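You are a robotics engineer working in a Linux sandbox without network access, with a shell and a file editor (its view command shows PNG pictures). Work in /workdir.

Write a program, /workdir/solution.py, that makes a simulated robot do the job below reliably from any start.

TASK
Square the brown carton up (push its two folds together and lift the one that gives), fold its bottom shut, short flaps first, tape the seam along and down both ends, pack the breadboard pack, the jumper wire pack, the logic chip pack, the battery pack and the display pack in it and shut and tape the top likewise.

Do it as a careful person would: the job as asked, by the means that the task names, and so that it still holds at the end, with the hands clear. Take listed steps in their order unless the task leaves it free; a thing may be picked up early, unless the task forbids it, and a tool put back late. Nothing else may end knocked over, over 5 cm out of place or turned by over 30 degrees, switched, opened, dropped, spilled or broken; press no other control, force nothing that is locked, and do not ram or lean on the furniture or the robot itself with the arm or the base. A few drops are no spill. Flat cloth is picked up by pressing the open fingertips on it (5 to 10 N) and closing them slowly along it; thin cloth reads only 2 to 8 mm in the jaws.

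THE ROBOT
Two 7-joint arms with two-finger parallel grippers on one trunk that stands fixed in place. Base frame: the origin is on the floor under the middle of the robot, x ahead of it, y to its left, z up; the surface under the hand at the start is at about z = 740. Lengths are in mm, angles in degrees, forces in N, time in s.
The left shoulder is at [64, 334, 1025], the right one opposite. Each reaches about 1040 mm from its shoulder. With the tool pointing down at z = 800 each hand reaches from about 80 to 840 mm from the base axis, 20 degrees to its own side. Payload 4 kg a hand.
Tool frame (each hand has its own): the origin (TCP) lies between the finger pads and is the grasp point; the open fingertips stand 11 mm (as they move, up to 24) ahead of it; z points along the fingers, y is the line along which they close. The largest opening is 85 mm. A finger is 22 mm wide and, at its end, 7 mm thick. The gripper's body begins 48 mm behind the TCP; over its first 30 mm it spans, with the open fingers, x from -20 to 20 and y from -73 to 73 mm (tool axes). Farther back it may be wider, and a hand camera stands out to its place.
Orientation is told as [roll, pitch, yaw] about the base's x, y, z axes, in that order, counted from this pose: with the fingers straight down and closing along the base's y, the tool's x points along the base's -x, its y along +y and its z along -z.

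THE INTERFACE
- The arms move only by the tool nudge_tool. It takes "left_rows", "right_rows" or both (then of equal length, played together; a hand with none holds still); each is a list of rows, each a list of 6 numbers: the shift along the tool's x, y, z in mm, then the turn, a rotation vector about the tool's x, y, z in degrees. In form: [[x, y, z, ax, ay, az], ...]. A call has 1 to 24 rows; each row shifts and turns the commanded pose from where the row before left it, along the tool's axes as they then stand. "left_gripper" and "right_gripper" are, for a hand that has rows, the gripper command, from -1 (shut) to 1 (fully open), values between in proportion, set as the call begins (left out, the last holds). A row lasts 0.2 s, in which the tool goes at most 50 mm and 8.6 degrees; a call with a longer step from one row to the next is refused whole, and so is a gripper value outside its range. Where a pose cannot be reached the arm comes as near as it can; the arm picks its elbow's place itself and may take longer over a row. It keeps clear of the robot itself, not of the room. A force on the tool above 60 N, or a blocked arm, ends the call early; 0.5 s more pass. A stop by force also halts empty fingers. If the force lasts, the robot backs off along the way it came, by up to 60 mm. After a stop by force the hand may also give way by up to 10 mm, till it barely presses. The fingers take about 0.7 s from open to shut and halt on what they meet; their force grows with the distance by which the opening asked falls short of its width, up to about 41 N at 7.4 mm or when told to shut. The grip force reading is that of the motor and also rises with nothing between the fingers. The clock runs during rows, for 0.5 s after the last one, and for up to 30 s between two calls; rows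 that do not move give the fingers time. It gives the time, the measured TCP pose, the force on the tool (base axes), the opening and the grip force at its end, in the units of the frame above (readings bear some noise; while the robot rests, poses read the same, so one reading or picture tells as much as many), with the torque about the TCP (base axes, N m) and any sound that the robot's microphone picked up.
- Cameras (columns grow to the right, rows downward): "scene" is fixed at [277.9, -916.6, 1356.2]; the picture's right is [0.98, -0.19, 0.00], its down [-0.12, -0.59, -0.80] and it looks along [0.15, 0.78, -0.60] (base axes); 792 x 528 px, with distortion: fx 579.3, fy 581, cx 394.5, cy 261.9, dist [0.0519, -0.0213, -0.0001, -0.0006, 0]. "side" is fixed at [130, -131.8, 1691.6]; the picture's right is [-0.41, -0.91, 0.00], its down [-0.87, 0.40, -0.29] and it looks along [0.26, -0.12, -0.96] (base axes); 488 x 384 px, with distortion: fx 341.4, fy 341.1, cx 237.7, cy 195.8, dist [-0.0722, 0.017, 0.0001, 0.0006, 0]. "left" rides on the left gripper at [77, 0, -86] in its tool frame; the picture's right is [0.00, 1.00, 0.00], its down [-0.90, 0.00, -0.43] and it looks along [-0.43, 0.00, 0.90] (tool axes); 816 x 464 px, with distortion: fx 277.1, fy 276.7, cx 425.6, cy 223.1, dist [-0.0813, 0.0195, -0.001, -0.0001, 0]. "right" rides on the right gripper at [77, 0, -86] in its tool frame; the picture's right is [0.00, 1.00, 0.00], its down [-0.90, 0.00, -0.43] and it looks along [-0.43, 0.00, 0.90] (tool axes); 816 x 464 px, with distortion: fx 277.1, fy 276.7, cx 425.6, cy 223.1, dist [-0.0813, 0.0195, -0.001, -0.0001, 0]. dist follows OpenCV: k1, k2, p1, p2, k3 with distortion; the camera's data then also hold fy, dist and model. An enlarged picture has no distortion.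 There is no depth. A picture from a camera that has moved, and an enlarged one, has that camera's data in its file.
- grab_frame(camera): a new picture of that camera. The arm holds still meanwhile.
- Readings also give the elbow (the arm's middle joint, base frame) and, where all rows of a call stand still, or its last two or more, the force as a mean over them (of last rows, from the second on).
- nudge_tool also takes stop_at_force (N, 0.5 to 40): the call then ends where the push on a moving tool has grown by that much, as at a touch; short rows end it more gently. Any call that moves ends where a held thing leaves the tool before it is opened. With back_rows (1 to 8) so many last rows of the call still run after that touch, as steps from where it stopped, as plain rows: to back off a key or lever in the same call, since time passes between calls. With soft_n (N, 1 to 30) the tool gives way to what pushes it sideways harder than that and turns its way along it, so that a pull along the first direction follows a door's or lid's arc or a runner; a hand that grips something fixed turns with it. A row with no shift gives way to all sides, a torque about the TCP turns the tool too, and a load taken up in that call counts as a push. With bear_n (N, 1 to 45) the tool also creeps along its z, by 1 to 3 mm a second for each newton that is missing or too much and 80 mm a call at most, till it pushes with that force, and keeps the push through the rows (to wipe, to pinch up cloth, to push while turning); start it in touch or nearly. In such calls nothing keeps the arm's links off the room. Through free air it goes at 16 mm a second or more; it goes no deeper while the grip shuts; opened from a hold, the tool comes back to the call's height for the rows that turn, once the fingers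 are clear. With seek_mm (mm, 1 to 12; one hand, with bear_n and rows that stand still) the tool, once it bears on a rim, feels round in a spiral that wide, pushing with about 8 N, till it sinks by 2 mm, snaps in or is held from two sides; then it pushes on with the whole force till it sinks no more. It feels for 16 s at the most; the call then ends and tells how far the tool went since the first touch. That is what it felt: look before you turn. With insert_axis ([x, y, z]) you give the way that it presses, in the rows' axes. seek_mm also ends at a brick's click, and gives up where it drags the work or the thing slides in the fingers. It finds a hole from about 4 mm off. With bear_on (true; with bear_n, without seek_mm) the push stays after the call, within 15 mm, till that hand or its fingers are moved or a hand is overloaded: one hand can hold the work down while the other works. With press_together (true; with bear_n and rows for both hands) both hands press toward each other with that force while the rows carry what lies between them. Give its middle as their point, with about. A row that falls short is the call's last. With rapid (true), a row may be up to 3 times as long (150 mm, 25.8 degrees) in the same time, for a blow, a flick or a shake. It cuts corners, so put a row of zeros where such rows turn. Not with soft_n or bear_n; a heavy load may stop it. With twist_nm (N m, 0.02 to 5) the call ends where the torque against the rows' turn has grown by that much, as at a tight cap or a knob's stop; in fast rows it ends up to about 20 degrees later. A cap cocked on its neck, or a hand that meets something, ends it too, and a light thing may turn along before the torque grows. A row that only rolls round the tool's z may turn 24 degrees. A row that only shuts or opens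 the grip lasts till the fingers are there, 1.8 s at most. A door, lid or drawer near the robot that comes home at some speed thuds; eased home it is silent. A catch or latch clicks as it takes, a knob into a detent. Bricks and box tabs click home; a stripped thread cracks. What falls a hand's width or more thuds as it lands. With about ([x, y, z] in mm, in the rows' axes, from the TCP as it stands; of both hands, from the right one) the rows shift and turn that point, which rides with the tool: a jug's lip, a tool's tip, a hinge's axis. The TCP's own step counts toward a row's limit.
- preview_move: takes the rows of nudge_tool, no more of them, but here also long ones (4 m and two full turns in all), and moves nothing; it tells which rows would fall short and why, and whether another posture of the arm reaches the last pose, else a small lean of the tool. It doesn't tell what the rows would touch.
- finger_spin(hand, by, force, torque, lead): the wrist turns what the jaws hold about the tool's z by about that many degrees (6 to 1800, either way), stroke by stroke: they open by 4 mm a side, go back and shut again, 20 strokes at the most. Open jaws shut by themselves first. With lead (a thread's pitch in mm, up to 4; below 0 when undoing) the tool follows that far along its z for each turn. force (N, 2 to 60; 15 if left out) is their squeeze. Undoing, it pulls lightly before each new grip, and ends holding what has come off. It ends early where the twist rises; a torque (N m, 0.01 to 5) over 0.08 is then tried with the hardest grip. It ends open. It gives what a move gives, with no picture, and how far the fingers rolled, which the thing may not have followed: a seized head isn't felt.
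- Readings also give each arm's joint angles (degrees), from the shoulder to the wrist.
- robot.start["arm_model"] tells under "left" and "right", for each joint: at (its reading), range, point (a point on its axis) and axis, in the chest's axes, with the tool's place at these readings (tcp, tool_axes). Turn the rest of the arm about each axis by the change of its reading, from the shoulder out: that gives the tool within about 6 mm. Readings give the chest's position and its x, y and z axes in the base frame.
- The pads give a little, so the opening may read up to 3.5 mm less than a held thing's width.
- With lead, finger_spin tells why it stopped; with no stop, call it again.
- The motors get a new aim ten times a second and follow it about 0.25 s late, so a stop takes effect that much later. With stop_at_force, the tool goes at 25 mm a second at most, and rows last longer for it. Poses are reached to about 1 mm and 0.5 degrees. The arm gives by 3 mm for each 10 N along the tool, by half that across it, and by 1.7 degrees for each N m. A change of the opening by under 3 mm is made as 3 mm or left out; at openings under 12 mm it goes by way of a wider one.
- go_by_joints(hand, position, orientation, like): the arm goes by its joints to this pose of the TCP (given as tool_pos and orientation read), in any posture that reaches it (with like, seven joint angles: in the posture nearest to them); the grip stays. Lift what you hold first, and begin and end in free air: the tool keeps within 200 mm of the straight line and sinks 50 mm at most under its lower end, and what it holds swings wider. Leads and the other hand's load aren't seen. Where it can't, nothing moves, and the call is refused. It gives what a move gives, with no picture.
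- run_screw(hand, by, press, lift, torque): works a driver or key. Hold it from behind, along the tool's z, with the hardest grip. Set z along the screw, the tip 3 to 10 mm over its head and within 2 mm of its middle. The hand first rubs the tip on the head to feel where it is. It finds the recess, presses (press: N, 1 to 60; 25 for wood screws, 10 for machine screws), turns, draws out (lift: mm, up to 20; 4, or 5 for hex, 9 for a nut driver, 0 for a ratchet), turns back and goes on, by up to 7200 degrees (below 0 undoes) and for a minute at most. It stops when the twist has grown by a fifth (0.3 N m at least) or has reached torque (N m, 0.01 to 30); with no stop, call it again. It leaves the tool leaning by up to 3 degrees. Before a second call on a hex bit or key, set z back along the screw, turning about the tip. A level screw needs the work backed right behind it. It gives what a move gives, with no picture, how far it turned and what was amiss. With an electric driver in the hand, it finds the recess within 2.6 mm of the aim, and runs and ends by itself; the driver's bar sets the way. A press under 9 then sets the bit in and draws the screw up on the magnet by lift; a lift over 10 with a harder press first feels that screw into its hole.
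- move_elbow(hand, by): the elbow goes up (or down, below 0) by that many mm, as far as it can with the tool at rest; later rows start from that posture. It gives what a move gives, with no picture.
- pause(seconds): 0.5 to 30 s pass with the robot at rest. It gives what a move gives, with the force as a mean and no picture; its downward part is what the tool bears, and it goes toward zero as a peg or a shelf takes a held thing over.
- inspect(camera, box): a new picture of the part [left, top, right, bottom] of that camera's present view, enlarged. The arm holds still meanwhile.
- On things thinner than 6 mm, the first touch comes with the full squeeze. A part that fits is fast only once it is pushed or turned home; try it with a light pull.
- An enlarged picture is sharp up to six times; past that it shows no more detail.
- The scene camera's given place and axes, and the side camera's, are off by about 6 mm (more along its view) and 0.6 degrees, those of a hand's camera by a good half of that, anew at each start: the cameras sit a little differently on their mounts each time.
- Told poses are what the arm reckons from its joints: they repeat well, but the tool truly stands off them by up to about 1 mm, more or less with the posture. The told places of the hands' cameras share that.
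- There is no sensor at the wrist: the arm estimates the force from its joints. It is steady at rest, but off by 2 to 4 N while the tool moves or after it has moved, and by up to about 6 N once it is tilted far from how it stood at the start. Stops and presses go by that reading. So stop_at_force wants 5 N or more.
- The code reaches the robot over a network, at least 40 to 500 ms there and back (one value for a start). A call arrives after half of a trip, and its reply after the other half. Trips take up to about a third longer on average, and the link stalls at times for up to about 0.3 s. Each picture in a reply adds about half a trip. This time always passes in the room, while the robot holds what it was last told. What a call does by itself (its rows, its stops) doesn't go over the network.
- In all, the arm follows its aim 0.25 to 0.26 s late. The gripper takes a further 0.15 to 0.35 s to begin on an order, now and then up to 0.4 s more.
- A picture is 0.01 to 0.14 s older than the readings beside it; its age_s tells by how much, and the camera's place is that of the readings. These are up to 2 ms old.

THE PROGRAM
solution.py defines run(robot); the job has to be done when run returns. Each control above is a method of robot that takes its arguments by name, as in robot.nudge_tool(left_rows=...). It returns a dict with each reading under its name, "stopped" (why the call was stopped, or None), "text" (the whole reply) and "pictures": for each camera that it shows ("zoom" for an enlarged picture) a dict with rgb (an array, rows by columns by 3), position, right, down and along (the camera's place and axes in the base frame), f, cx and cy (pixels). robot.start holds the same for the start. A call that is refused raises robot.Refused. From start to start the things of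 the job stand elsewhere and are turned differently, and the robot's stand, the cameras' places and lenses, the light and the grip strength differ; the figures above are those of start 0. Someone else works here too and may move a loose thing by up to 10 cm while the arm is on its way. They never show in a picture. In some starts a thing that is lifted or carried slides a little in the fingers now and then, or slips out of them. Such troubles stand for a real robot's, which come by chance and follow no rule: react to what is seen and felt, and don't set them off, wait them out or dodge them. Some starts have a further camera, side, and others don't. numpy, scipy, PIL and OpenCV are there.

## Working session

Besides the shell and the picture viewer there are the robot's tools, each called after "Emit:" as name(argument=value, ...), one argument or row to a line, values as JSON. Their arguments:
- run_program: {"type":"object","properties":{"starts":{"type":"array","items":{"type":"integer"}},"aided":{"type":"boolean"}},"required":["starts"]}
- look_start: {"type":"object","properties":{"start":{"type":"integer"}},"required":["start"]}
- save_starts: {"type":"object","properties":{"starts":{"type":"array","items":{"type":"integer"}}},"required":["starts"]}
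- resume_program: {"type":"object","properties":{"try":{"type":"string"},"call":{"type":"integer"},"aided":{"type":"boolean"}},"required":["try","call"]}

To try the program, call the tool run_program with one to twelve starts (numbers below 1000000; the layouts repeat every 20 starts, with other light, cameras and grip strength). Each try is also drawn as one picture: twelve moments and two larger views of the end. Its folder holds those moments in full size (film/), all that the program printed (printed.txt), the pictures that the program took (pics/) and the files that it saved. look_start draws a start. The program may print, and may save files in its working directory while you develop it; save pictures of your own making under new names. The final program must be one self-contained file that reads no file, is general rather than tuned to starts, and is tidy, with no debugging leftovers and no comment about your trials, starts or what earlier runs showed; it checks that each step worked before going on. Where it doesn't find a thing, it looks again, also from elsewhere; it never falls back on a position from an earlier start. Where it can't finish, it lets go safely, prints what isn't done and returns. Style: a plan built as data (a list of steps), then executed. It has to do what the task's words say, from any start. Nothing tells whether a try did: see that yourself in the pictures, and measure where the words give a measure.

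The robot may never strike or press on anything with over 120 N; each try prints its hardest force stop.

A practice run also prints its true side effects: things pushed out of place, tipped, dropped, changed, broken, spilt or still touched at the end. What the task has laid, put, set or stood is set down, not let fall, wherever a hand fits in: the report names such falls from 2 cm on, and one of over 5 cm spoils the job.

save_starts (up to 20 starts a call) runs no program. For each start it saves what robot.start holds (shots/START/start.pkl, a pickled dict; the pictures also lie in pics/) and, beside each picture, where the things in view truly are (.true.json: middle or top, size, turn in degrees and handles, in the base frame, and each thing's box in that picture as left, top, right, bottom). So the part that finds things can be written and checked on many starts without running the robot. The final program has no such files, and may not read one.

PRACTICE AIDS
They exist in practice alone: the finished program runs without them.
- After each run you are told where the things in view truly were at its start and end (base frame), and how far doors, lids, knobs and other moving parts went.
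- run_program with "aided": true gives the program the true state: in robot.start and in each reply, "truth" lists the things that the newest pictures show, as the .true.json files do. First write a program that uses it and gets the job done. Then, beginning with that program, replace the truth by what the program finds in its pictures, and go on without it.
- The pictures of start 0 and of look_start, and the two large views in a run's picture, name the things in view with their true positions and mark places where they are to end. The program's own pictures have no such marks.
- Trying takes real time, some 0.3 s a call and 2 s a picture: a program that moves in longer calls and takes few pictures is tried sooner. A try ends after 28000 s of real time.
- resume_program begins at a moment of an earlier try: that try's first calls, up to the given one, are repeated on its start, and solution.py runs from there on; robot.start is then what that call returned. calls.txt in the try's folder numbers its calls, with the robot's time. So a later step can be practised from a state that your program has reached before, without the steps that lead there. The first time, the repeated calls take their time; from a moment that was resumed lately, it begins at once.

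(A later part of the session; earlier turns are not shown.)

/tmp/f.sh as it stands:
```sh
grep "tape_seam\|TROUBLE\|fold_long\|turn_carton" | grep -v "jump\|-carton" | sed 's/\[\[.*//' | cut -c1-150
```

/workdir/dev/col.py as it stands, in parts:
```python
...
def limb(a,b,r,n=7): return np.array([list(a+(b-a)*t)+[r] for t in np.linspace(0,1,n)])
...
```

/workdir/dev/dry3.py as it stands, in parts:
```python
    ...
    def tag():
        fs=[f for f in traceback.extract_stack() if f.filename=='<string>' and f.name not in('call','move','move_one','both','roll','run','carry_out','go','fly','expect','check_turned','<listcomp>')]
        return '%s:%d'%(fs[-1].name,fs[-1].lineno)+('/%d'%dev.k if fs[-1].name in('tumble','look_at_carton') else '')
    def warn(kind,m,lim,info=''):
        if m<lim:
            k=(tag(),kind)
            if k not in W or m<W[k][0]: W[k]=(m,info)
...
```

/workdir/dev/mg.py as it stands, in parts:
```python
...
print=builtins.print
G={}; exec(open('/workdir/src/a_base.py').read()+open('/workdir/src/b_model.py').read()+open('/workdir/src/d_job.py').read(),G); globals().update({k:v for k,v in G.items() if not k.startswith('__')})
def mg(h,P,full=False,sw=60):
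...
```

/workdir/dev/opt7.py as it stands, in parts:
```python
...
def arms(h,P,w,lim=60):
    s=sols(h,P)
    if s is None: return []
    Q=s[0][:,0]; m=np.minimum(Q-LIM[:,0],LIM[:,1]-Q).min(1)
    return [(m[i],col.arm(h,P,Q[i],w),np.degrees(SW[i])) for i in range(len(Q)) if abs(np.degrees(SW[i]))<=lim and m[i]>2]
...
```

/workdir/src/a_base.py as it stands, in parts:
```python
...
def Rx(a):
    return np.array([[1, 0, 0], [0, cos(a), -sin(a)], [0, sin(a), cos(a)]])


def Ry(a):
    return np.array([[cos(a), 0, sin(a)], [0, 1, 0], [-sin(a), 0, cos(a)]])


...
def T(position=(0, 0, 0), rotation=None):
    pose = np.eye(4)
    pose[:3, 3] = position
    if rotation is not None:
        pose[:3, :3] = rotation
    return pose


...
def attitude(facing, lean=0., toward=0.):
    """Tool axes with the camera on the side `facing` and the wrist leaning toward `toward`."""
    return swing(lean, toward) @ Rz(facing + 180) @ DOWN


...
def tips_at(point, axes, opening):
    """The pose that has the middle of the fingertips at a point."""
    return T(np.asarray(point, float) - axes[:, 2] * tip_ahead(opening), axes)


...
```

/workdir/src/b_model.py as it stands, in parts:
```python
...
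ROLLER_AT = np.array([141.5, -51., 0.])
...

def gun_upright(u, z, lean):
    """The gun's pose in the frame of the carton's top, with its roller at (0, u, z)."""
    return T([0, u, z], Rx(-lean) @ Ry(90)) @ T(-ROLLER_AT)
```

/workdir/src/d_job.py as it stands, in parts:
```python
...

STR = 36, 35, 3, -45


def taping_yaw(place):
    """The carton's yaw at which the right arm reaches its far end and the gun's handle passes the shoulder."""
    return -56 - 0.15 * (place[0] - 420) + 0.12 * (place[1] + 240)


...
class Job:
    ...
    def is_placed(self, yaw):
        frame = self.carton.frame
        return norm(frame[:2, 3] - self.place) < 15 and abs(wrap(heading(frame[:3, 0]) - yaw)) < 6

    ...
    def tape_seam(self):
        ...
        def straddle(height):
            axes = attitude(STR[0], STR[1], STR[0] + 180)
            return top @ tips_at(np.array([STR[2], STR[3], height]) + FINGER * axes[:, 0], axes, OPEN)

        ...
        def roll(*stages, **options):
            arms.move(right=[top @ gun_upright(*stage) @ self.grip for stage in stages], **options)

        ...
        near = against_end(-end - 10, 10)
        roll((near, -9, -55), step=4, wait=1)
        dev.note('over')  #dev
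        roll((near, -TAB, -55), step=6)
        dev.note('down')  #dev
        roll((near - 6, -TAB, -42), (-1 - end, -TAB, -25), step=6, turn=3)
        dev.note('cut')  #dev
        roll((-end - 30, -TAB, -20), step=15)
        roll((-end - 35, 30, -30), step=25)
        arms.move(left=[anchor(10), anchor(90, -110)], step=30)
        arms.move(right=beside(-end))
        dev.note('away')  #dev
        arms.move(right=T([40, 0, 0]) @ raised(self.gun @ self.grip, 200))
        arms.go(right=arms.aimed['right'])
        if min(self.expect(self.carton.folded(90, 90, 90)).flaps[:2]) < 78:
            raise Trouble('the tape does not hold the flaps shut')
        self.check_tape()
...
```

```bash
cd /workdir && python3 - <<'E'
p='dev/dry3.py'; s=open(p).read()
s=s.replace("""                t=tag()
""","""                t=tag()
                if job.arms.holding['right']: warn('gun-own',col.gap(B['right'][len(A['right']):],np.vstack([A['right'][-7:],col.limb(np.array([64,-334,740.]),np.array([64,-334,1025.]),46)]))[0],45)
""")
open(p,'w').write(s)
p='src/d_job.py'; s=open(p).read()
s=s.replace("0.12 * (place[1] + 240)","0.22 * (place[1] + 240)")
s=s.replace("roll((-end - 35, 30, -30), step=25)","roll((-end - 35, 25, -33), step=25)")
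open(p,'w').write(s)
E
for sl in 33 44; do echo "== $sl"; ./py dev/dry3.py all "dev.last=5; SLID=$sl" | sh /tmp/f.sh; done
```

```text
== 33
tape_seam:1577 gun-own | roll((-10, 6, -15), (-60, 5, -38), (-1 | n=19 7:6 4:7 0:9 17:19 14:19 
tape_seam:1579 gun-own | roll((10 - end, 7, -55), (2 - end, 5,  | n=20 7:6 4:7 0:8 9:18 14:18 
tape_seam:1582 gun-own | roll((near, -9, -55), step=4, wait=1) | n=20 7:13 4:13 0:14 14:22 16:22 
tape_seam:1584 gun-own | roll((near, -TAB, -55), step=6) | n=19 7:16 4:16 0:17 16:25 14:25 
tape_seam:1586 gun-own | roll((near - 6, -TAB, -42), (-1 - end, | n=19 7:19 4:20 0:21 17:32 16:32 
tape_seam:1588 gun-own | roll((-end - 30, -TAB, -20), step=15) | n=2 7:43 4:45 
tape_seam:1589 gun-own | roll((-end - 35, 25, -33), step=25) | n=12 7:12 4:14 0:15 16:26 14:26 
tape_seam:1589 r-joint | roll((-end - 35, 25, -33), step=25) | n=3 7:1 0:2 4:2 [-67, 17, -6, 108, -17, 116, 20]
tape_seam:1590 gun-own | arms.move(left=[anchor(10), anchor(90, | n=12 7:12 4:14 0:15 16:26 14:26 
tape_seam:1591 gun-own | arms.move(right=beside(-end)) | n=11 7:27 4:29 0:30 16:40 17:40 
== 44
tape_seam:1557 hands | roll((end + 10, 30, -5), (end + 12, 5, | n=8 8:4 17:4 16:4 14:4 10:4 
tape_seam:1559 hands | roll((end + 8, -TAB, 1), step=25) | n=8 8:1 16:1 17:1 14:1 3:1 
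tape_seam:1562 hands | roll((far, -TAB, 1), step=5, wait=1) | n=8 16:1 8:1 17:1 14:1 18:1 
tape_seam:1564 hands | roll((far, -8, 1), step=8) | n=8 8:3 16:3 14:3 17:3 18:3 
tape_seam:1566 hands | roll((end - 8, 4, 1), (end - 11, 10, 0 | n=8 8:3 14:3 16:3 17:3 3:3 
tape_seam:1577 gun-own | roll((-10, 6, -15), (-60, 5, -38), (-1 | n=19 7:22 4:22 0:24 8:33 3:33 
tape_seam:1579 gun-own | roll((10 - end, 7, -55), (2 - end, 5,  | n=20 7:21 4:21 0:23 9:30 5:30 
tape_seam:1582 gun-own | roll((near, -9, -55), step=4, wait=1) | n=20 7:27 4:27 0:28 9:35 5:35 
tape_seam:1584 gun-own | roll((near, -TAB, -55), step=6) | n=19 7:27 4:27 0:30 9:38 8:38 
tape_seam:1586 gun-own | roll((near - 6, -TAB, -42), (-1 - end, | n=19 7:28 4:28 0:31 9:41 5:42 
tape_seam:1589 gun-own | roll((-end - 35, 25, -33), step=25) | n=11 7:35 4:35 0:37 8:44 10:44 
tape_seam:1590 gun-own | arms.move(left=[anchor(10), anchor(90, | n=11 7:35 4:35 0:37 8:44 10:44 
```

```bash
cd /workdir && for s in 7 3 14 1; do for c in $(grep "^cut" runs/049_start$s/log.txt | sed 's/^cut #\([0-9]*\) .*/\1/' | head -2); do echo $s $(for k in -2 -1 0 1 2 4; do grep -E "^$((c+k)) r" runs/049_start$s/joints.txt | awk '{printf "[%s %s %s %s] ",$3,$5,$6,$8}'; done); done; done; for s in 7 3 14 1 11; do for c in $(grep "^free" runs/049_start$s/log.txt | sed 's/^free #\([0-9]*\) .*/\1/' | head -1); do echo $s $(for k in -3 -2 0 1 2 3 4; do grep -E "^$((c+k)) r" runs/049_start$s/joints.txt | awk '{printf "[%s %s %s %s] ",$3,$5,$6,$8}'; done); done; done
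```

```text
7 [-66 3 112 108] [-66 3 113 102] [-45 4 108 105] [-45 4 108 107] [-66 -11 103 118] [-60 -14 100 101]
7 [-66 1 114 96] [-66 1 115 91] [-46 3 113 94] [-45 4 113 94] [-54 5 110 106] [-44 2 110 88]
3 [-58 3 114 106] [-58 3 116 101] [-38 3 110 104] [-38 4 109 106] [-52 -2 105 117] [-44 -6 100 101]
3 [-58 3 110 108] [-58 3 112 102] [-38 3 107 105] [-38 4 106 106] [-55 -6 101 118] [-48 -10 99 99]
14 [-58 2 113 107] [-58 2 115 101] [-38 2 109 105] [-38 3 109 106] [-53 -4 104 118] [-45 -8 99 101]
14 [-60 -3 109 108] [-60 -3 111 102] [-41 -2 106 105] [-40 -1 105 106] [-57 -12 100 117] [-51 -14 97 100]
1 [-61 -5 114 104] [-62 -6 116 98] [-43 -5 108 102] [-43 -4 108 104] [-51 -3 105 116] [-42 -7 98 99]
1 [-66 -14 109 105] [-66 -13 110 100] [-47 -11 104 104] [-46 -10 103 105] [-55 -10 100 117] [-47 -12 95 100]
7 [-15 -3 82 92] [-10 -5 58 114] [-7 -3 59 110] [-9 -4 64 108] [-9 -4 60 113] [-10 -4 62 115] [-17 -4 77 112]
3 [0 7 82 92] [-2 -4 57 113] [0 -3 58 110] [-2 -3 63 108] [-2 -3 59 112] [-4 -3 61 114] [-10 -3 77 111]
14 [-1 6 81 92] [-3 -5 56 113] [-1 -4 57 110] [-2 -4 62 109] [-3 -4 58 113] [-4 -4 60 115] [-11 -4 76 111]
1 [2 14 76 94] [-5 -5 48 114] [-4 -4 48 113] [-5 -4 54 110] [-5 -5 50 114] [-8 -9 53 114] [-15 -9 71 110]
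11 [-6 4 71 90] [-7 -2 36 115] [-6 -2 34 115] [-7 -2 42 112] [-7 -2 37 116] [-8 -2 42 116] [-14 -2 65 110]
```

```bash
cd /workdir && python3 - <<'E'
def rep(p,a,b,n=1):
    s=open(p).read(); assert s.count(a)==n,(a,s.count(a)); open(p,'w').write(s.replace(a,b))
p='src/d_job.py'
rep(p,"0.22 * (place[1] + 240)","0.17 * (place[1] + 240)")
rep(p,"roll((-end - 35, 25, -33), step=25)","roll((-end - 35, 30, -25, 12), step=25)")
rep(p,"STR = 36, 35, 3, -45\n\n\n","")
rep(p,'''attitude(STR[0], STR[1], STR[0] + 180)
            return top @ tips_at(np.array([STR[2], STR[3], height])''','''attitude(36, 36, 216)
            return top @ tips_at(np.array([3, -45, height])''')
rep(p,"- yaw)) < 6","- yaw)) < 4")
rep('src/b_model.py','''def gun_upright(u, z, lean):
    """The gun's pose in the frame of the carton's top, with its roller at (0, u, z)."""
    return T([0, u, z], Rx(-lean) @ Ry(90)) @ T(-ROLLER_AT)''','''def gun_upright(u, z, lean, tilt=0.):
    """The gun's pose in the frame of the carton's top, with its roller at (0, u, z), leaning along the seam and across."""
    return T([0, u, z], Ry(-tilt) @ Rx(-lean) @ Ry(90)) @ T(-ROLLER_AT)''')
E
./py dev/dry3.py all "SLID=35" | grep -v "jump\|-carton\|lay_gun.*r-joint" | sed 's/\[\[.*//' | cut -c1-170; ./build
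```

```text
times [721, 668, 724, 674, 737, 725, 685, 742, 743, 728, 735, 719, 721, 721, 692, 723, 733, 728, 728, 747]
tumble:1243/8 r-joint | both([(carrier(0, above), 35), (carrie | n=15 1:-0 5:-0 12:0 13:0 15:0 [-68, 25, -18, 123, -48, 71, 175]
tumble:1243/8 l-joint | both([(carrier(0, above), 35), (carrie | n=9 9:-2 3:2 8:2 10:2 14:2 [29, 38, 1, 121, -108, 48, 177]
tumble:1253/8 l-tray | both([(carrier(1), 3), (carrier(1, 20) | n=2 4:1 7:2 
tumble:1253/8 l-pack | both([(carrier(1), 3), (carrier(1, 20) | n=1 4:3 26
tape_seam:1556 hands | roll((end + 8, -TAB, 1), step=25) | n=3 7:5 0:6 4:6 
tape_seam:1559 hands | roll((far, -TAB, 1), step=5, wait=1) | n=3 7:6 0:6 4:7 
tape_seam:1574 gun-own | roll((-10, 6, -15), (-60, 5, -38), (-1 | n=19 7:16 4:16 0:17 10:21 14:21 
tape_seam:1576 gun-own | roll((10 - end, 7, -55), (2 - end, 5,  | n=20 7:16 4:16 0:16 9:19 10:20 
tape_seam:1579 gun-own | roll((near, -9, -55), step=4, wait=1) | n=20 7:21 4:21 0:21 9:24 10:24 
tape_seam:1581 gun-own | roll((near, -TAB, -55), step=6) | n=19 7:24 4:24 0:24 10:27 14:27 
tape_seam:1583 gun-own | roll((near - 6, -TAB, -42), (-1 - end, | n=19 7:27 4:27 0:28 10:34 3:34 
tape_seam:1586 gun-own | roll((-end - 35, 30, -25, 12), step=25 | n=11 7:19 0:20 4:21 19:28 3:28 
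tape_seam:1587 gun-own | arms.move(left=[anchor(10), anchor(90, | n=11 7:19 0:20 4:21 19:28 3:28 
tape_seam:1588 gun-own | arms.move(right=beside(-end)) | n=3 7:43 0:44 4:45 
```

Emit:
run_program(
  starts=[5,27,12,13,16,17,18,23,30,24],
  aided=true,
)

```text
start 5: the program ran to its end; ended at 892 s after 508 calls; force stops 0; side effects: none; picture: runs/051_start5/film.png
truly, at the start (base frame, mm): brown carton middle [447.0, -223.0, 742.0], turned -59.0 degrees; breadboard pack middle [366.0, 11.0, 753.0], turned 2.0 degrees; brown carton inside top [413.0, -244.0, 818.0], turned -59.0 degrees; jumper wire pack middle [451.0, 5.0, 758.0], turned 2.0 degrees; logic chip pack middle [360.0, 126.0, 756.0], turned 2.0 degrees; battery pack middle [445.0, 107.0, 757.0], turned 2.0 degrees; display pack middle [441.0, 198.0, 755.0], turned 2.0 degrees; orange resistor module middle [578.0, 248.0, 767.0], turned -90.0 degrees; link module middle [629.0, 248.0, 767.0], turned -90.0 degrees; black goods tray middle [403.0, 93.0, 746.0], turned 2.0 degrees; brown resistor module middle [578.0, 293.0, 767.0], turned -90.0 degrees; transistor module middle [680.0, 248.0, 767.0], turned -90.0 degrees; link module middle [629.0, 293.0, 767.0], turned -90.0 degrees; carton leaflet middle [719.0, -111.0, 873.0], turned -72.0 degrees; brown carton back wall middle [524.0, -352.0, 751.0], turned to 178.0 degrees (shut 90.0, open 0.0); orange resistor module middle [680.0, 293.0, 767.0], turned -90.0 degrees
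truly, at the end (base frame, mm): brown carton middle [369.0, -171.0, 787.0], turned 36.0 degrees; breadboard pack middle [443.0, -213.0, 756.0], turned -54.0 degrees; brown carton inside top [414.0, -234.0, 748.0], turned 36.0 degrees; jumper wire pack middle [366.0, -267.0, 761.0], turned -54.0 degrees; logic chip pack middle [379.0, -260.0, 787.0], turned 126.0 degrees; battery pack middle [443.0, -211.0, 778.0], turned -54.0 degrees; display pack middle [442.0, -213.0, 802.0], turned -54.0 degrees; brown carton right top flap middle [471.0, -193.0, 829.0], turned to 90.0 degrees (shut 90.0, open 0.0); brown carton right wall middle [501.0, -170.0, 787.0], turned to 89.2 degrees (shut 90.0, open 0.0); red tape gun middle [512.0, -575.0, 769.0], turned -19.0 degrees; carton leaflet middle [735.0, -124.0, 873.0], turned -75.0 degrees; brown carton front top flap middle [391.0, -202.0, 833.0], turned to 90.3 degrees (shut 90.0, open 0.0); brown carton back top flap middle [438.0, -264.0, 833.0], turned to 90.2 degrees (shut 90.0, open 0.0); brown carton back wall middle [461.0, -295.0, 787.0], turned to 90.8 degrees (shut 90.0, open 0.0); brown carton front bottom flap middle [391.0, -202.0, 742.0], turned to 90.0 degrees (shut 90.0, open 0.0); brown carton back bottom flap middle [438.0, -264.0, 742.0], turned to 90.0 degrees (shut 90.0, open 0.0)
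truly, parts that move: brown carton back wall turns from 90 (shut) to 0 (open) degrees: 178 at the start, 45.1 to 178 on the way, 90.8 at the end; brown carton left wall turns from 90 (shut) to 0 (open) degrees: 2 at the start, 2 to 134.9 on the way, 89.2 at the end; brown carton left top flap turns from 90 (shut) to 0 (open) degrees: 0 at the start, 0 to 100.1 on the way, 90 at the end; brown carton front top flap turns from 90 (shut) to 0 (open) degrees: 0 at the start, -2.3 to 90.3 on the way, 90.3 at the end; brown carton left bottom flap turns from 90 (shut) to 0 (open) degrees: 0 at the start, 0 to 124 on the way, 89.7 at the end; brown carton front bottom flap turns from 90 (shut) to 0 (open) degrees: 0 at the start, 0 to 90.3 on the way, 90 at the end; brown carton back bottom flap turns from 90 (shut) to 0 (open) degrees: 0 at the start, 0 to 90.3 on the way, 90 at the end; brown carton right bottom flap turns from 90 (shut) to 0 (open) degrees: -0 at the start, -0 to 124.1 on the way, 89.7 at the end
Could not tape the top: the tape does not hold the flaps shut.
Could not tape the top: the tape does not hold the flaps shut.
The carton is packed, and taped at the bottom and at the top.

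start 27: the program ran to its end; ended at 927 s after 470 calls; force stops 0; side effects: none; picture: runs/051_start27/film.png
truly, at the start (base frame, mm): brown carton middle [386.0, -276.0, 742.0], turned -84.0 degrees; breadboard pack middle [463.0, 83.0, 753.0], turned 170.0 degrees; brown carton inside top [347.0, -280.0, 818.0], turned -84.0 degrees; jumper wire pack middle [381.0, 107.0, 758.0], turned 170.0 degrees; logic chip pack middle [446.0, -31.0, 756.0], turned 170.0 degrees; battery pack middle [366.0, 5.0, 757.0], turned 170.0 degrees; display pack middle [351.0, -85.0, 755.0], turned 170.0 degrees; red tape gun middle [435.0, -593.0, 769.0], turned 2.0 degrees; brown carton back top flap middle [484.0, -417.0, 751.0], turned to 0.0 degrees (shut 90.0, open 0.0); brown carton back wall middle [401.0, -425.0, 751.0], turned to 178.0 degrees (shut 90.0, open 0.0); blue cloth middle [764.0, -625.0, 763.0], its own corners [[787.0, -583.0, 741.0], [835.0, -695.0, 746.0], [657.0, -660.0, 741.0], [706.0, -501.0, 747.0]], 20% lying open; brown carton back bottom flap middle [318.0, -434.0, 751.0], turned to 0.0 degrees (shut 90.0, open 0.0); brown carton front top flap middle [469.0, -268.0, 742.0], turned to 0.0 degrees (shut 90.0, open 0.0); orange resistor module middle [528.0, 198.0, 767.0], turned -90.0 degrees; link module middle [579.0, 198.0, 767.0], turned -90.0 degrees; black goods tray middle [410.0, 11.0, 746.0], turned 170.0 degrees
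truly, at the end (base frame, mm): brown carton middle [341.0, -213.0, 787.0], turned 33.0 degrees; breadboard pack middle [420.0, -259.0, 756.0], turned 124.0 degrees; brown carton inside top [384.0, -277.0, 748.0], turned 33.0 degrees; jumper wire pack middle [341.0, -305.0, 761.0], turned -57.0 degrees; logic chip pack middle [340.0, -308.0, 787.0], turned 124.0 degrees; battery pack middle [421.0, -255.0, 778.0], turned 124.0 degrees; display pack middle [415.0, -257.0, 802.0], turned -56.0 degrees; brown carton right top flap middle [442.0, -239.0, 829.0], turned to 90.0 degrees (shut 90.0, open 0.0); brown carton right wall middle [474.0, -218.0, 787.0], turned to 89.0 degrees (shut 90.0, open 0.0); red tape gun middle [435.0, -593.0, 769.0], turned 2.0 degrees; brown carton front top flap middle [362.0, -245.0, 833.0], turned to 90.3 degrees (shut 90.0, open 0.0); brown carton back top flap middle [407.0, -308.0, 833.0], turned to 90.2 degrees (shut 90.0, open 0.0); carton leaflet middle [735.0, -204.0, 873.0], turned -70.0 degrees; brown carton back wall middle [428.0, -340.0, 787.0], turned to 91.0 degrees (shut 90.0, open 0.0); black goods tray middle [410.0, 11.0, 746.0], turned 170.0 degrees; brown carton front bottom flap middle [362.0, -245.0, 742.0], turned to 90.0 degrees (shut 90.0, open 0.0)
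truly, parts that move: brown carton back top flap turns from 90 (shut) to 0 (open) degrees: 0 at the start, -1.6 to 90.3 on the way, 90.2 at the end; brown carton back wall turns from 90 (shut) to 0 (open) degrees: 178 at the start, 45.2 to 178 on the way, 91 at the end; brown carton back bottom flap turns from 90 (shut) to 0 (open) degrees: 0 at the start, 0 to 90.3 on the way, 90 at the end; brown carton front top flap turns from 90 (shut) to 0 (open) degrees: 0 at the start, -2 to 90.3 on the way, 90.3 at the end; brown carton left top flap turns from 90 (shut) to 0 (open) degrees: 0 at the start, 0 to 101.2 on the way, 90 at the end; brown carton left wall turns from 90 (shut) to 0 (open) degrees: 2 at the start, 2 to 134.8 on the way, 89 at the end; brown carton left bottom flap turns from 90 (shut) to 0 (open) degrees: 0 at the start, 0 to 122.3 on the way, 89.7 at the end; brown carton front bottom flap turns from 90 (shut) to 0 (open) degrees: 0 at the start, 0 to 90.3 on the way, 90 at the end
Could not tape the top: the tape does not hold the flaps shut.
The carton is packed, and taped at the bottom and at the top.

start 12: the program ran to its end; ended at 843 s after 427 calls; force stops 0; side effects: none; picture: runs/051_start12/film.png
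truly, at the start (base frame, mm): breadboard pack middle [383.0, 68.0, 753.0], turned -83.0 degrees; brown carton inside top [400.0, -261.0, 818.0], turned -106.0 degrees; jumper wire pack middle [384.0, -18.0, 758.0], turned -83.0 degrees; logic chip pack middle [497.0, 84.0, 756.0], turned -83.0 degrees; battery pack middle [486.0, -2.0, 757.0], turned -83.0 degrees; display pack middle [576.0, 9.0, 755.0], turned -83.0 degrees; brown carton back top flap middle [476.0, -440.0, 751.0], turned to 0.0 degrees (shut 90.0, open 0.0); brown carton right top flap middle [463.0, -467.0, 744.0], turned to -0.0 degrees (shut 90.0, open 0.0); red tape gun middle [524.0, -609.0, 769.0], turned -7.0 degrees; transistor module middle [578.0, 288.0, 767.0], turned -90.0 degrees; brown carton back wall middle [395.0, -416.0, 751.0], turned to 178.0 degrees (shut 90.0, open 0.0); brown carton right wall middle [387.0, -445.0, 744.0], turned to 2.0 degrees (shut 90.0, open 0.0); orange resistor module middle [629.0, 288.0, 767.0], turned -90.0 degrees; brown resistor module middle [578.0, 243.0, 767.0], turned -90.0 degrees; brown carton back bottom flap middle [315.0, -392.0, 751.0], turned to 0.0 degrees (shut 90.0, open 0.0); brown carton right bottom flap middle [310.0, -422.0, 744.0], turned to -0.0 degrees (shut 90.0, open 0.0)
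truly, at the end (base frame, mm): brown carton middle [373.0, -170.0, 787.0], turned 35.0 degrees; breadboard pack middle [451.0, -213.0, 756.0], turned 125.0 degrees; brown carton inside top [417.0, -233.0, 748.0], turned 35.0 degrees; jumper wire pack middle [371.0, -265.0, 761.0], turned -55.0 degrees; logic chip pack middle [370.0, -265.0, 787.0], turned -55.0 degrees; battery pack middle [452.0, -211.0, 778.0], turned 125.0 degrees; display pack middle [455.0, -207.0, 802.0], turned 125.0 degrees; brown carton right top flap middle [475.0, -193.0, 829.0], turned to 90.0 degrees (shut 90.0, open 0.0); brown carton right wall middle [506.0, -171.0, 787.0], turned to 89.0 degrees (shut 90.0, open 0.0); red tape gun middle [525.0, -610.0, 769.0], turned -7.0 degrees; brown carton front top flap middle [395.0, -201.0, 833.0], turned to 90.3 degrees (shut 90.0, open 0.0); brown carton back top flap middle [442.0, -263.0, 833.0], turned to 90.2 degrees (shut 90.0, open 0.0); black goods tray middle [467.0, 38.0, 746.0], turned -83.0 degrees; brown carton back wall middle [464.0, -294.0, 787.0], turned to 91.0 degrees (shut 90.0, open 0.0); brown carton front bottom flap middle [395.0, -201.0, 742.0], turned to 90.0 degrees (shut 90.0, open 0.0); carton leaflet middle [804.0, -199.0, 873.0], turned -84.0 degrees
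truly, parts that move: brown carton back top flap turns from 90 (shut) to 0 (open) degrees: 0 at the start, -0.9 to 90.3 on the way, 90.2 at the end; brown carton right top flap turns from 90 (shut) to 0 (open) degrees: -0 at the start, -0 to 100.7 on the way, 90 at the end; brown carton back wall turns from 90 (shut) to 0 (open) degrees: 178 at the start, 45.1 to 178 on the way, 91 at the end; brown carton right wall turns from 90 (shut) to 0 (open) degrees: 2 at the start, 2 to 134.9 on the way, 89 at the end; brown carton back bottom flap turns from 90 (shut) to 0 (open) degrees: 0 at the start, -0.2 to 90.3 on the way, 90 at the end; brown carton right bottom flap turns from 90 (shut) to 0 (open) degrees: -0 at the start, -0 to 123.7 on the way, 89.7 at the end; brown carton left bottom flap turns from 90 (shut) to 0 (open) degrees: 0 at the start, 0 to 124.7 on the way, 89.7 at the end; brown carton left wall turns from 90 (shut) to 0 (open) degrees: 2 at the start, 2 to 103.4 on the way, 89 at the end
The carton is packed, and taped at the bottom and at the top.

start 13: the program ran to its end; ended at 1016 s after 467 calls; force stops 1, the hardest at 65 N; side effects: none; picture: runs/051_start13/film.png
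truly, at the start (base frame, mm): brown carton middle [475.0, -192.0, 742.0], turned -86.0 degrees; breadboard pack middle [526.0, 26.0, 753.0], turned 85.0 degrees; brown carton inside top [435.0, -195.0, 818.0], turned -86.0 degrees; jumper wire pack middle [544.0, 110.0, 758.0], turned 85.0 degrees; logic chip pack middle [412.0, 35.0, 756.0], turned 85.0 degrees; battery pack middle [441.0, 117.0, 757.0], turned 85.0 degrees; display pack middle [351.0, 125.0, 755.0], turned 85.0 degrees; black goods tray middle [450.0, 74.0, 746.0], turned 85.0 degrees; brown carton back wall middle [486.0, -342.0, 751.0], turned to 178.0 degrees (shut 90.0, open 0.0); brown carton left wall middle [472.0, -162.0, 748.0], turned to 2.0 degrees (shut 90.0, open 0.0); brown carton back top flap middle [570.0, -336.0, 751.0], turned to 0.0 degrees (shut 90.0, open 0.0); brown carton back bottom flap middle [402.0, -348.0, 751.0], turned to 0.0 degrees (shut 90.0, open 0.0); brown carton front top flap middle [558.0, -186.0, 742.0], turned to 0.0 degrees (shut 90.0, open 0.0); brown carton front bottom flap middle [391.0, -199.0, 742.0], turned to 0.0 degrees (shut 90.0, open 0.0); brown carton left top flap middle [552.0, -156.0, 748.0], turned to 0.0 degrees (shut 90.0, open 0.0); brown carton left bottom flap middle [393.0, -168.0, 748.0], turned to 0.0 degrees (shut 90.0, open 0.0)
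truly, at the end (base frame, mm): brown carton middle [373.0, -172.0, 787.0], turned 35.0 degrees; breadboard pack middle [447.0, -214.0, 756.0], turned -54.0 degrees; brown carton inside top [417.0, -234.0, 748.0], turned 35.0 degrees; jumper wire pack middle [375.0, -265.0, 761.0], turned 125.0 degrees; logic chip pack middle [376.0, -263.0, 787.0], turned 125.0 degrees; battery pack middle [448.0, -214.0, 778.0], turned -54.0 degrees; display pack middle [446.0, -213.0, 802.0], turned -55.0 degrees; brown carton right top flap middle [476.0, -194.0, 829.0], turned to 90.0 degrees (shut 90.0, open 0.0); brown carton right wall middle [507.0, -171.0, 787.0], turned to 87.7 degrees (shut 90.0, open 0.0); red tape gun middle [482.0, -527.0, 769.0], turned 19.0 degrees; brown carton front top flap middle [395.0, -203.0, 833.0], turned to 90.3 degrees (shut 90.0, open 0.0); brown carton back top flap middle [444.0, -263.0, 833.0], turned to 90.2 degrees (shut 90.0, open 0.0); carton leaflet middle [778.0, -130.0, 873.0], turned -89.0 degrees; brown carton back wall middle [466.0, -294.0, 787.0], turned to 92.3 degrees (shut 90.0, open 0.0); black goods tray middle [450.0, 74.0, 746.0], turned 85.0 degrees; brown carton front bottom flap middle [395.0, -203.0, 742.0], turned to 90.0 degrees (shut 90.0, open 0.0)
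truly, parts that move: brown carton back wall turns from 90 (shut) to 0 (open) degrees: 178 at the start, 45 to 178 on the way, 92.3 at the end; brown carton left wall turns from 90 (shut) to 0 (open) degrees: 2 at the start, 2 to 135 on the way, 87.7 at the end; brown carton back top flap turns from 90 (shut) to 0 (open) degrees: 0 at the start, -1.3 to 90.3 on the way, 90.2 at the end; brown carton back bottom flap turns from 90 (shut) to 0 (open) degrees: 0 at the start, -0.2 to 90.3 on the way, 90 at the end; brown carton front top flap turns from 90 (shut) to 0 (open) degrees: 0 at the start, -1.7 to 90.3 on the way, 90.3 at the end; brown carton front bottom flap turns from 90 (shut) to 0 (open) degrees: 0 at the start, 0 to 90.3 on the way, 90 at the end; brown carton left top flap turns from 90 (shut) to 0 (open) degrees: 0 at the start, 0 to 101.6 on the way, 90 at the end; brown carton left bottom flap turns from 90 (shut) to 0 (open) degrees: 0 at the start, 0 to 124.2 on the way, 89.7 at the end
Could not square the carton up: the arm was stopped: stopped in row 10 (left hand): the force on the tool passed its limit at 65 N (the readings are from after the stop); the commanded pose is now the measured one.
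Could not square the carton up: the carton was not found.
The carton is packed, and taped at the bottom and at the top.

start 16: the program ran to its end; ended at 484 s after 285 calls; force stops 0; side effects: none; picture: runs/051_start16/film.png
truly, at the start (base frame, mm): brown carton middle [435.0, -184.0, 742.0], turned -79.0 degrees; breadboard pack middle [441.0, 38.0, 753.0], turned -1.0 degrees; brown carton inside top [397.0, -192.0, 818.0], turned -79.0 degrees; jumper wire pack middle [526.0, 26.0, 758.0], turned -1.0 degrees; logic chip pack middle [442.0, 153.0, 756.0], turned -1.0 degrees; battery pack middle [525.0, 129.0, 757.0], turned -1.0 degrees; display pack middle [528.0, 220.0, 755.0], turned -1.0 degrees; brown carton back top flap middle [546.0, -316.0, 751.0], turned to 0.0 degrees (shut 90.0, open 0.0); brown carton back wall middle [464.0, -332.0, 751.0], turned to 178.0 degrees (shut 90.0, open 0.0); brown carton back bottom flap middle [381.0, -347.0, 751.0], turned to 0.0 degrees (shut 90.0, open 0.0); red tape gun middle [433.0, -526.0, 769.0], turned -18.0 degrees; brown carton front top flap middle [518.0, -169.0, 742.0], turned to 0.0 degrees (shut 90.0, open 0.0); brown carton left top flap middle [508.0, -140.0, 748.0], turned to 0.0 degrees (shut 90.0, open 0.0); brown carton left wall middle [430.0, -155.0, 748.0], turned to 2.0 degrees (shut 90.0, open 0.0); black goods tray middle [483.0, 117.0, 746.0], turned -1.0 degrees; brown carton front bottom flap middle [353.0, -200.0, 742.0], turned to 0.0 degrees (shut 90.0, open 0.0)
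truly, at the end (base frame, mm): brown carton middle [308.0, -220.0, 787.0], turned 78.0 degrees; breadboard pack middle [467.0, 22.0, 753.0], turned 0.0 degrees; brown carton inside top [383.0, -236.0, 748.0], turned 78.0 degrees; jumper wire pack middle [526.0, 27.0, 758.0], turned -2.0 degrees; logic chip pack middle [442.0, 153.0, 756.0], turned -1.0 degrees; battery pack middle [525.0, 129.0, 757.0], turned -1.0 degrees; display pack middle [528.0, 220.0, 755.0], turned -1.0 degrees; brown carton right top flap middle [405.0, -131.0, 867.0], turned to 0.0 degrees (shut 90.0, open 0.0); brown carton left top flap middle [361.0, -340.0, 867.0], turned to 0.6 degrees (shut 90.0, open 0.0); red tape gun middle [434.0, -526.0, 769.0], turned -17.0 degrees; brown carton right wall middle [405.0, -131.0, 787.0], turned to 89.3 degrees (shut 90.0, open 0.0); black goods tray middle [483.0, 117.0, 746.0], turned -1.0 degrees; brown carton left wall middle [361.0, -340.0, 787.0], turned to 89.3 degrees (shut 90.0, open 0.0); brown carton back top flap middle [458.0, -251.0, 871.0], turned to -0.3 degrees (shut 90.0, open 0.0); brown carton front top flap middle [308.0, -220.0, 871.0], turned to 0.3 degrees (shut 90.0, open 0.0); brown carton right bottom flap middle [398.0, -169.0, 746.0], turned to 89.9 degrees (shut 90.0, open 0.0)
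truly, parts that move: brown carton back top flap turns from 90 (shut) to 0 (open) degrees: 0 at the start, -1.6 to 2.2 on the way, -0.3 at the end; brown carton back wall turns from 90 (shut) to 0 (open) degrees: 178 at the start, 45 to 178 on the way, 90.7 at the end; brown carton back bottom flap turns from 90 (shut) to 0 (open) degrees: 0 at the start, 0 to 90.3 on the way, 90 at the end; brown carton front top flap turns from 90 (shut) to 0 (open) degrees: 0 at the start, -1.4 to 2.1 on the way, 0.3 at the end; brown carton left top flap turns from 90 (shut) to 0 (open) degrees: 0 at the start, 0 to 0.6 on the way, 0.6 at the end; brown carton left wall turns from 90 (shut) to 0 (open) degrees: 2 at the start, 2 to 135 on the way, 89.3 at the end; brown carton front bottom flap turns from 90 (shut) to 0 (open) degrees: 0 at the start, 0 to 90.3 on the way, 90.2 at the end; brown carton left bottom flap turns from 90 (shut) to 0 (open) degrees: 0 at the start, 0 to 122.8 on the way, 89.9 at the end
Could not pack the breadboard pack: the fingers did not get down beside the breadboard pack.
Could not pack the breadboard pack: the fingers did not get down beside the breadboard pack.
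Could not pack the breadboard pack: the fingers did not get down beside the breadboard pack.
Could not pack the breadboard pack: the fingers did not get down beside the breadboard pack.
Not done: pack the breadboard pack; pack the jumper wire pack; pack the logic chip pack; pack the battery pack; pack the display pack; fold the short top flaps; fold the long top flaps; tape the top; put the tape gun down.

start 17: the program ran to its end; ended at 908 s after 425 calls; force stops 0; side effects: none; picture: runs/051_start17/film.png
truly, at the start (base frame, mm): brown carton middle [382.0, -163.0, 742.0], turned -77.0 degrees; breadboard pack middle [479.0, 35.0, 753.0], turned 83.0 degrees; brown carton inside top [344.0, -172.0, 818.0], turned -77.0 degrees; jumper wire pack middle [499.0, 118.0, 758.0], turned 83.0 degrees; logic chip pack middle [365.0, 47.0, 756.0], turned 83.0 degrees; battery pack middle [397.0, 128.0, 757.0], turned 83.0 degrees; display pack middle [306.0, 138.0, 755.0], turned 83.0 degrees; brown carton back wall middle [417.0, -309.0, 751.0], turned to 178.0 degrees (shut 90.0, open 0.0); brown carton back top flap middle [498.0, -289.0, 751.0], turned to 0.0 degrees (shut 90.0, open 0.0); brown carton back bottom flap middle [335.0, -328.0, 751.0], turned to 0.0 degrees (shut 90.0, open 0.0); red tape gun middle [405.0, -512.0, 769.0], turned 7.0 degrees; brown carton front top flap middle [464.0, -144.0, 742.0], turned to 0.0 degrees (shut 90.0, open 0.0); black goods tray middle [405.0, 84.0, 746.0], turned 83.0 degrees; brown carton left wall middle [375.0, -134.0, 748.0], turned to 2.0 degrees (shut 90.0, open 0.0); brown carton left top flap middle [453.0, -115.0, 748.0], turned to 0.0 degrees (shut 90.0, open 0.0); brown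 carton front bottom flap middle [301.0, -182.0, 742.0], turned to 0.0 degrees (shut 90.0, open 0.0)
truly, at the end (base frame, mm): brown carton middle [331.0, -173.0, 787.0], turned 40.0 degrees; breadboard pack middle [408.0, -208.0, 756.0], turned -49.0 degrees; brown carton inside top [381.0, -231.0, 748.0], turned 40.0 degrees; jumper wire pack middle [343.0, -264.0, 761.0], turned 130.0 degrees; logic chip pack middle [343.0, -262.0, 787.0], turned 131.0 degrees; battery pack middle [408.0, -209.0, 778.0], turned -49.0 degrees; display pack middle [409.0, -212.0, 802.0], turned -49.0 degrees; brown carton right top flap middle [435.0, -186.0, 829.0], turned to 90.0 degrees (shut 90.0, open 0.0); brown carton right wall middle [463.0, -161.0, 787.0], turned to 89.1 degrees (shut 90.0, open 0.0); red tape gun middle [404.0, -510.0, 769.0], turned 6.0 degrees; carton leaflet middle [710.0, -141.0, 873.0], turned -79.0 degrees; brown carton front top flap middle [356.0, -202.0, 833.0], turned to 90.3 degrees (shut 90.0, open 0.0); brown carton back top flap middle [408.0, -259.0, 833.0], turned to 90.2 degrees (shut 90.0, open 0.0); black goods tray middle [405.0, 84.0, 746.0], turned 83.0 degrees; brown carton back wall middle [433.0, -288.0, 787.0], turned to 90.9 degrees (shut 90.0, open 0.0); brown carton front bottom flap middle [356.0, -202.0, 742.0], turned to 90.0 degrees (shut 90.0, open 0.0)
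truly, parts that move: brown carton back wall turns from 90 (shut) to 0 (open) degrees: 178 at the start, 45.1 to 178 on the way, 90.9 at the end; brown carton back top flap turns from 90 (shut) to 0 (open) degrees: 0 at the start, -1.5 to 90.3 on the way, 90.2 at the end; brown carton back bottom flap turns from 90 (shut) to 0 (open) degrees: 0 at the start, -0.2 to 90.3 on the way, 90 at the end; brown carton front top flap turns from 90 (shut) to 0 (open) degrees: 0 at the start, -1.6 to 90.3 on the way, 90.3 at the end; brown carton left wall turns from 90 (shut) to 0 (open) degrees: 2 at the start, 2 to 134.9 on the way, 89.1 at the end; brown carton left top flap turns from 90 (shut) to 0 (open) degrees: 0 at the start, 0 to 100.5 on the way, 90 at the end; brown carton front bottom flap turns from 90 (shut) to 0 (open) degrees: 0 at the start, 0 to 90.3 on the way, 90 at the end; brown carton left bottom flap turns from 90 (shut) to 0 (open) degrees: 0 at the start, 0 to 123.5 on the way, 89.7 at the end
The carton is packed, and taped at the bottom and at the top.

start 18: the program ran to its end; ended at 727 s after 438 calls; force stops 0; side effects: none; picture: runs/051_start18/film.png
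truly, at the start (base frame, mm): brown carton middle [389.0, -199.0, 742.0], turned -86.0 degrees; breadboard pack middle [348.0, 154.0, 753.0], turned -96.0 degrees; brown carton inside top [349.0, -202.0, 818.0], turned -86.0 degrees; jumper wire pack middle [329.0, 71.0, 758.0], turned -96.0 degrees; logic chip pack middle [462.0, 144.0, 756.0], turned -96.0 degrees; battery pack middle [432.0, 63.0, 757.0], turned -96.0 degrees; display pack middle [522.0, 54.0, 755.0], turned -96.0 degrees; black goods tray middle [423.0, 106.0, 746.0], turned -96.0 degrees; brown carton back top flap middle [483.0, -343.0, 751.0], turned to 0.0 degrees (shut 90.0, open 0.0); brown carton back wall middle [399.0, -349.0, 751.0], turned to 178.0 degrees (shut 90.0, open 0.0); brown carton right top flap middle [481.0, -373.0, 744.0], turned to -0.0 degrees (shut 90.0, open 0.0); brown carton right wall middle [402.0, -379.0, 744.0], turned to 2.0 degrees (shut 90.0, open 0.0); orange resistor module middle [528.0, 298.0, 767.0], turned -90.0 degrees; brown carton back bottom flap middle [316.0, -355.0, 751.0], turned to 0.0 degrees (shut 90.0, open 0.0); brown carton right bottom flap middle [322.0, -385.0, 744.0], turned to -0.0 degrees (shut 90.0, open 0.0); red tape gun middle [412.0, -552.0, 769.0], turned 21.0 degrees
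truly, at the end (base frame, mm): brown carton middle [373.0, -195.0, 787.0], turned 17.0 degrees; breadboard pack middle [432.0, -255.0, 756.0], turned 107.0 degrees; brown carton inside top [395.0, -268.0, 748.0], turned 17.0 degrees; jumper wire pack middle [339.0, -285.0, 761.0], turned -73.0 degrees; logic chip pack middle [338.0, -285.0, 787.0], turned -73.0 degrees; battery pack middle [436.0, -258.0, 778.0], turned 107.0 degrees; display pack middle [438.0, -257.0, 802.0], turned 107.0 degrees; brown carton front top flap middle [381.0, -224.0, 857.0], turned to 52.0 degrees (shut 90.0, open 0.0); brown carton left top flap middle [330.0, -288.0, 831.0], turned to 87.4 degrees (shut 90.0, open 0.0); brown carton back top flap middle [410.0, -313.0, 857.0], turned to 51.3 degrees (shut 90.0, open 0.0); brown carton right top flap middle [461.0, -248.0, 831.0], turned to 87.3 degrees (shut 90.0, open 0.0); brown carton left wall middle [294.0, -300.0, 787.0], turned to 89.6 degrees (shut 90.0, open 0.0); red tape gun middle [271.0, -81.0, 766.0], turned 61.0 degrees; brown carton front bottom flap middle [384.0, -231.0, 742.0], turned to 90.0 degrees (shut 90.0, open 0.0); brown carton right wall middle [498.0, -237.0, 787.0], turned to 89.6 degrees (shut 90.0, open 0.0); brown carton left bottom flap middle [330.0, -288.0, 745.0], turned to 89.7 degrees (shut 90.0, open 0.0)
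truly, parts that move: brown carton back top flap turns from 90 (shut) to 0 (open) degrees: 0 at the start, -1.5 to 90.3 on the way, 51.3 at the end; brown carton back wall turns from 90 (shut) to 0 (open) degrees: 178 at the start, 45.1 to 178 on the way, 90.4 at the end; brown carton right top flap turns from 90 (shut) to 0 (open) degrees: -0 at the start, -0 to 99.8 on the way, 87.3 at the end; brown carton right wall turns from 90 (shut) to 0 (open) degrees: 2 at the start, 2 to 134.9 on the way, 89.6 at the end; brown carton back bottom flap turns from 90 (shut) to 0 (open) degrees: 0 at the start, 0 to 90.3 on the way, 90 at the end; brown carton right bottom flap turns from 90 (shut) to 0 (open) degrees: -0 at the start, -0 to 122.6 on the way, 89.7 at the end; brown carton left top flap turns from 90 (shut) to 0 (open) degrees: 0 at the start, 0 to 100 on the way, 87.4 at the end; brown carton left wall turns from 90 (shut) to 0 (open) degrees: 2 at the start, 2 to 134.9 on the way, 89.6 at the end
Could not tape the top: the right hand lost what it held.
Could not tape the top: the tape gun was not found.
Could not tape the top: the tape gun was not found.
Could not tape the top: the tape gun was not found.
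Not done: tape the top; put the tape gun down.

start 23: the program ran to its end; ended at 884 s after 468 calls; force stops 0; side effects: none; picture: runs/051_start23/film.png
truly, at the start (base frame, mm): brown carton middle [407.0, -173.0, 742.0], turned -80.0 degrees; breadboard pack middle [480.0, 31.0, 753.0], turned 95.0 degrees; brown carton inside top [368.0, -180.0, 818.0], turned -80.0 degrees; jumper wire pack middle [482.0, 117.0, 758.0], turned 95.0 degrees; logic chip pack middle [365.0, 18.0, 756.0], turned 95.0 degrees; battery pack middle [379.0, 104.0, 757.0], turned 95.0 degrees; display pack middle [289.0, 96.0, 755.0], turned 95.0 degrees; brown carton back top flap middle [516.0, -306.0, 751.0], turned to 0.0 degrees (shut 90.0, open 0.0); brown carton back wall middle [433.0, -321.0, 751.0], turned to 178.0 degrees (shut 90.0, open 0.0); black goods tray middle [396.0, 64.0, 746.0], turned 95.0 degrees; brown carton front top flap middle [489.0, -159.0, 742.0], turned to 0.0 degrees (shut 90.0, open 0.0); brown carton back bottom flap middle [350.0, -336.0, 751.0], turned to 0.0 degrees (shut 90.0, open 0.0); brown carton left top flap middle [480.0, -130.0, 748.0], turned to 0.0 degrees (shut 90.0, open 0.0); brown carton left wall middle [401.0, -144.0, 748.0], turned to 2.0 degrees (shut 90.0, open 0.0); carton leaflet middle [700.0, -138.0, 873.0], turned -101.0 degrees; brown carton front bottom flap middle [324.0, -188.0, 742.0], turned to 0.0 degrees (shut 90.0, open 0.0)
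truly, at the end (base frame, mm): brown carton middle [332.0, -173.0, 787.0], turned 40.0 degrees; breadboard pack middle [415.0, -204.0, 756.0], turned -50.0 degrees; brown carton inside top [382.0, -231.0, 748.0], turned 40.0 degrees; jumper wire pack middle [339.0, -265.0, 761.0], turned 129.0 degrees; logic chip pack middle [337.0, -268.0, 787.0], turned 130.0 degrees; battery pack middle [411.0, -207.0, 778.0], turned -50.0 degrees; display pack middle [411.0, -208.0, 802.0], turned -50.0 degrees; brown carton right top flap middle [436.0, -187.0, 829.0], turned to 90.0 degrees (shut 90.0, open 0.0); brown carton right wall middle [465.0, -162.0, 787.0], turned to 88.7 degrees (shut 90.0, open 0.0); red tape gun middle [454.0, -550.0, 769.0], turned 0.0 degrees; carton leaflet middle [700.0, -138.0, 873.0], turned -101.0 degrees; brown carton front top flap middle [357.0, -202.0, 833.0], turned to 90.3 degrees (shut 90.0, open 0.0); brown carton back top flap middle [409.0, -259.0, 833.0], turned to 90.2 degrees (shut 90.0, open 0.0); black goods tray middle [396.0, 64.0, 746.0], turned 95.0 degrees; brown carton back wall middle [434.0, -288.0, 787.0], turned to 91.3 degrees (shut 90.0, open 0.0); brown carton front bottom flap middle [357.0, -202.0, 742.0], turned to 90.0 degrees (shut 90.0, open 0.0)
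truly, parts that move: brown carton back top flap turns from 90 (shut) to 0 (open) degrees: 0 at the start, -1.2 to 90.3 on the way, 90.2 at the end; brown carton back wall turns from 90 (shut) to 0 (open) degrees: 178 at the start, 45.1 to 178 on the way, 91.3 at the end; brown carton front top flap turns from 90 (shut) to 0 (open) degrees: 0 at the start, -1.4 to 90.3 on the way, 90.3 at the end; brown carton back bottom flap turns from 90 (shut) to 0 (open) degrees: 0 at the start, -0.1 to 90.3 on the way, 90 at the end; brown carton left top flap turns from 90 (shut) to 0 (open) degrees: 0 at the start, 0 to 101 on the way, 90 at the end; brown carton left wall turns from 90 (shut) to 0 (open) degrees: 2 at the start, 2 to 134.9 on the way, 88.7 at the end; brown carton front bottom flap turns from 90 (shut) to 0 (open) degrees: 0 at the start, 0 to 90.3 on the way, 90 at the end; brown carton left bottom flap turns from 90 (shut) to 0 (open) degrees: 0 at the start, 0 to 122.4 on the way, 89.7 at the end
Could not tape the top: the tape does not hold the flaps shut.
Could not tape the top: the tape does not hold the flaps shut.
The carton is packed, and taped at the bottom and at the top.

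start 30: the program ran to its end; ended at 974 s after 540 calls; force stops 0; side effects: none; picture: runs/051_start30/film.png
truly, at the start (base frame, mm): brown carton middle [382.0, -174.0, 742.0], turned -80.0 degrees; breadboard pack middle [386.0, 39.0, 753.0], turned -9.0 degrees; brown carton inside top [343.0, -181.0, 818.0], turned -80.0 degrees; jumper wire pack middle [468.0, 16.0, 758.0], turned -9.0 degrees; logic chip pack middle [402.0, 153.0, 756.0], turned -9.0 degrees; battery pack middle [482.0, 118.0, 757.0], turned -9.0 degrees; display pack middle [496.0, 208.0, 755.0], turned -9.0 degrees; brown carton back top flap middle [491.0, -308.0, 751.0], turned to 0.0 degrees (shut 90.0, open 0.0); black goods tray middle [438.0, 112.0, 746.0], turned -9.0 degrees; carton leaflet middle [683.0, -153.0, 873.0], turned -85.0 degrees; brown carton back wall middle [408.0, -322.0, 751.0], turned to 178.0 degrees (shut 90.0, open 0.0); orange resistor module middle [528.0, 298.0, 767.0], turned -90.0 degrees; link module middle [579.0, 298.0, 767.0], turned -90.0 degrees; transistor module middle [630.0, 298.0, 767.0], turned -90.0 degrees; red tape gun middle [414.0, -550.0, 769.0], turned -21.0 degrees; brown carton front top flap middle [465.0, -160.0, 742.0], turned to 0.0 degrees (shut 90.0, open 0.0)
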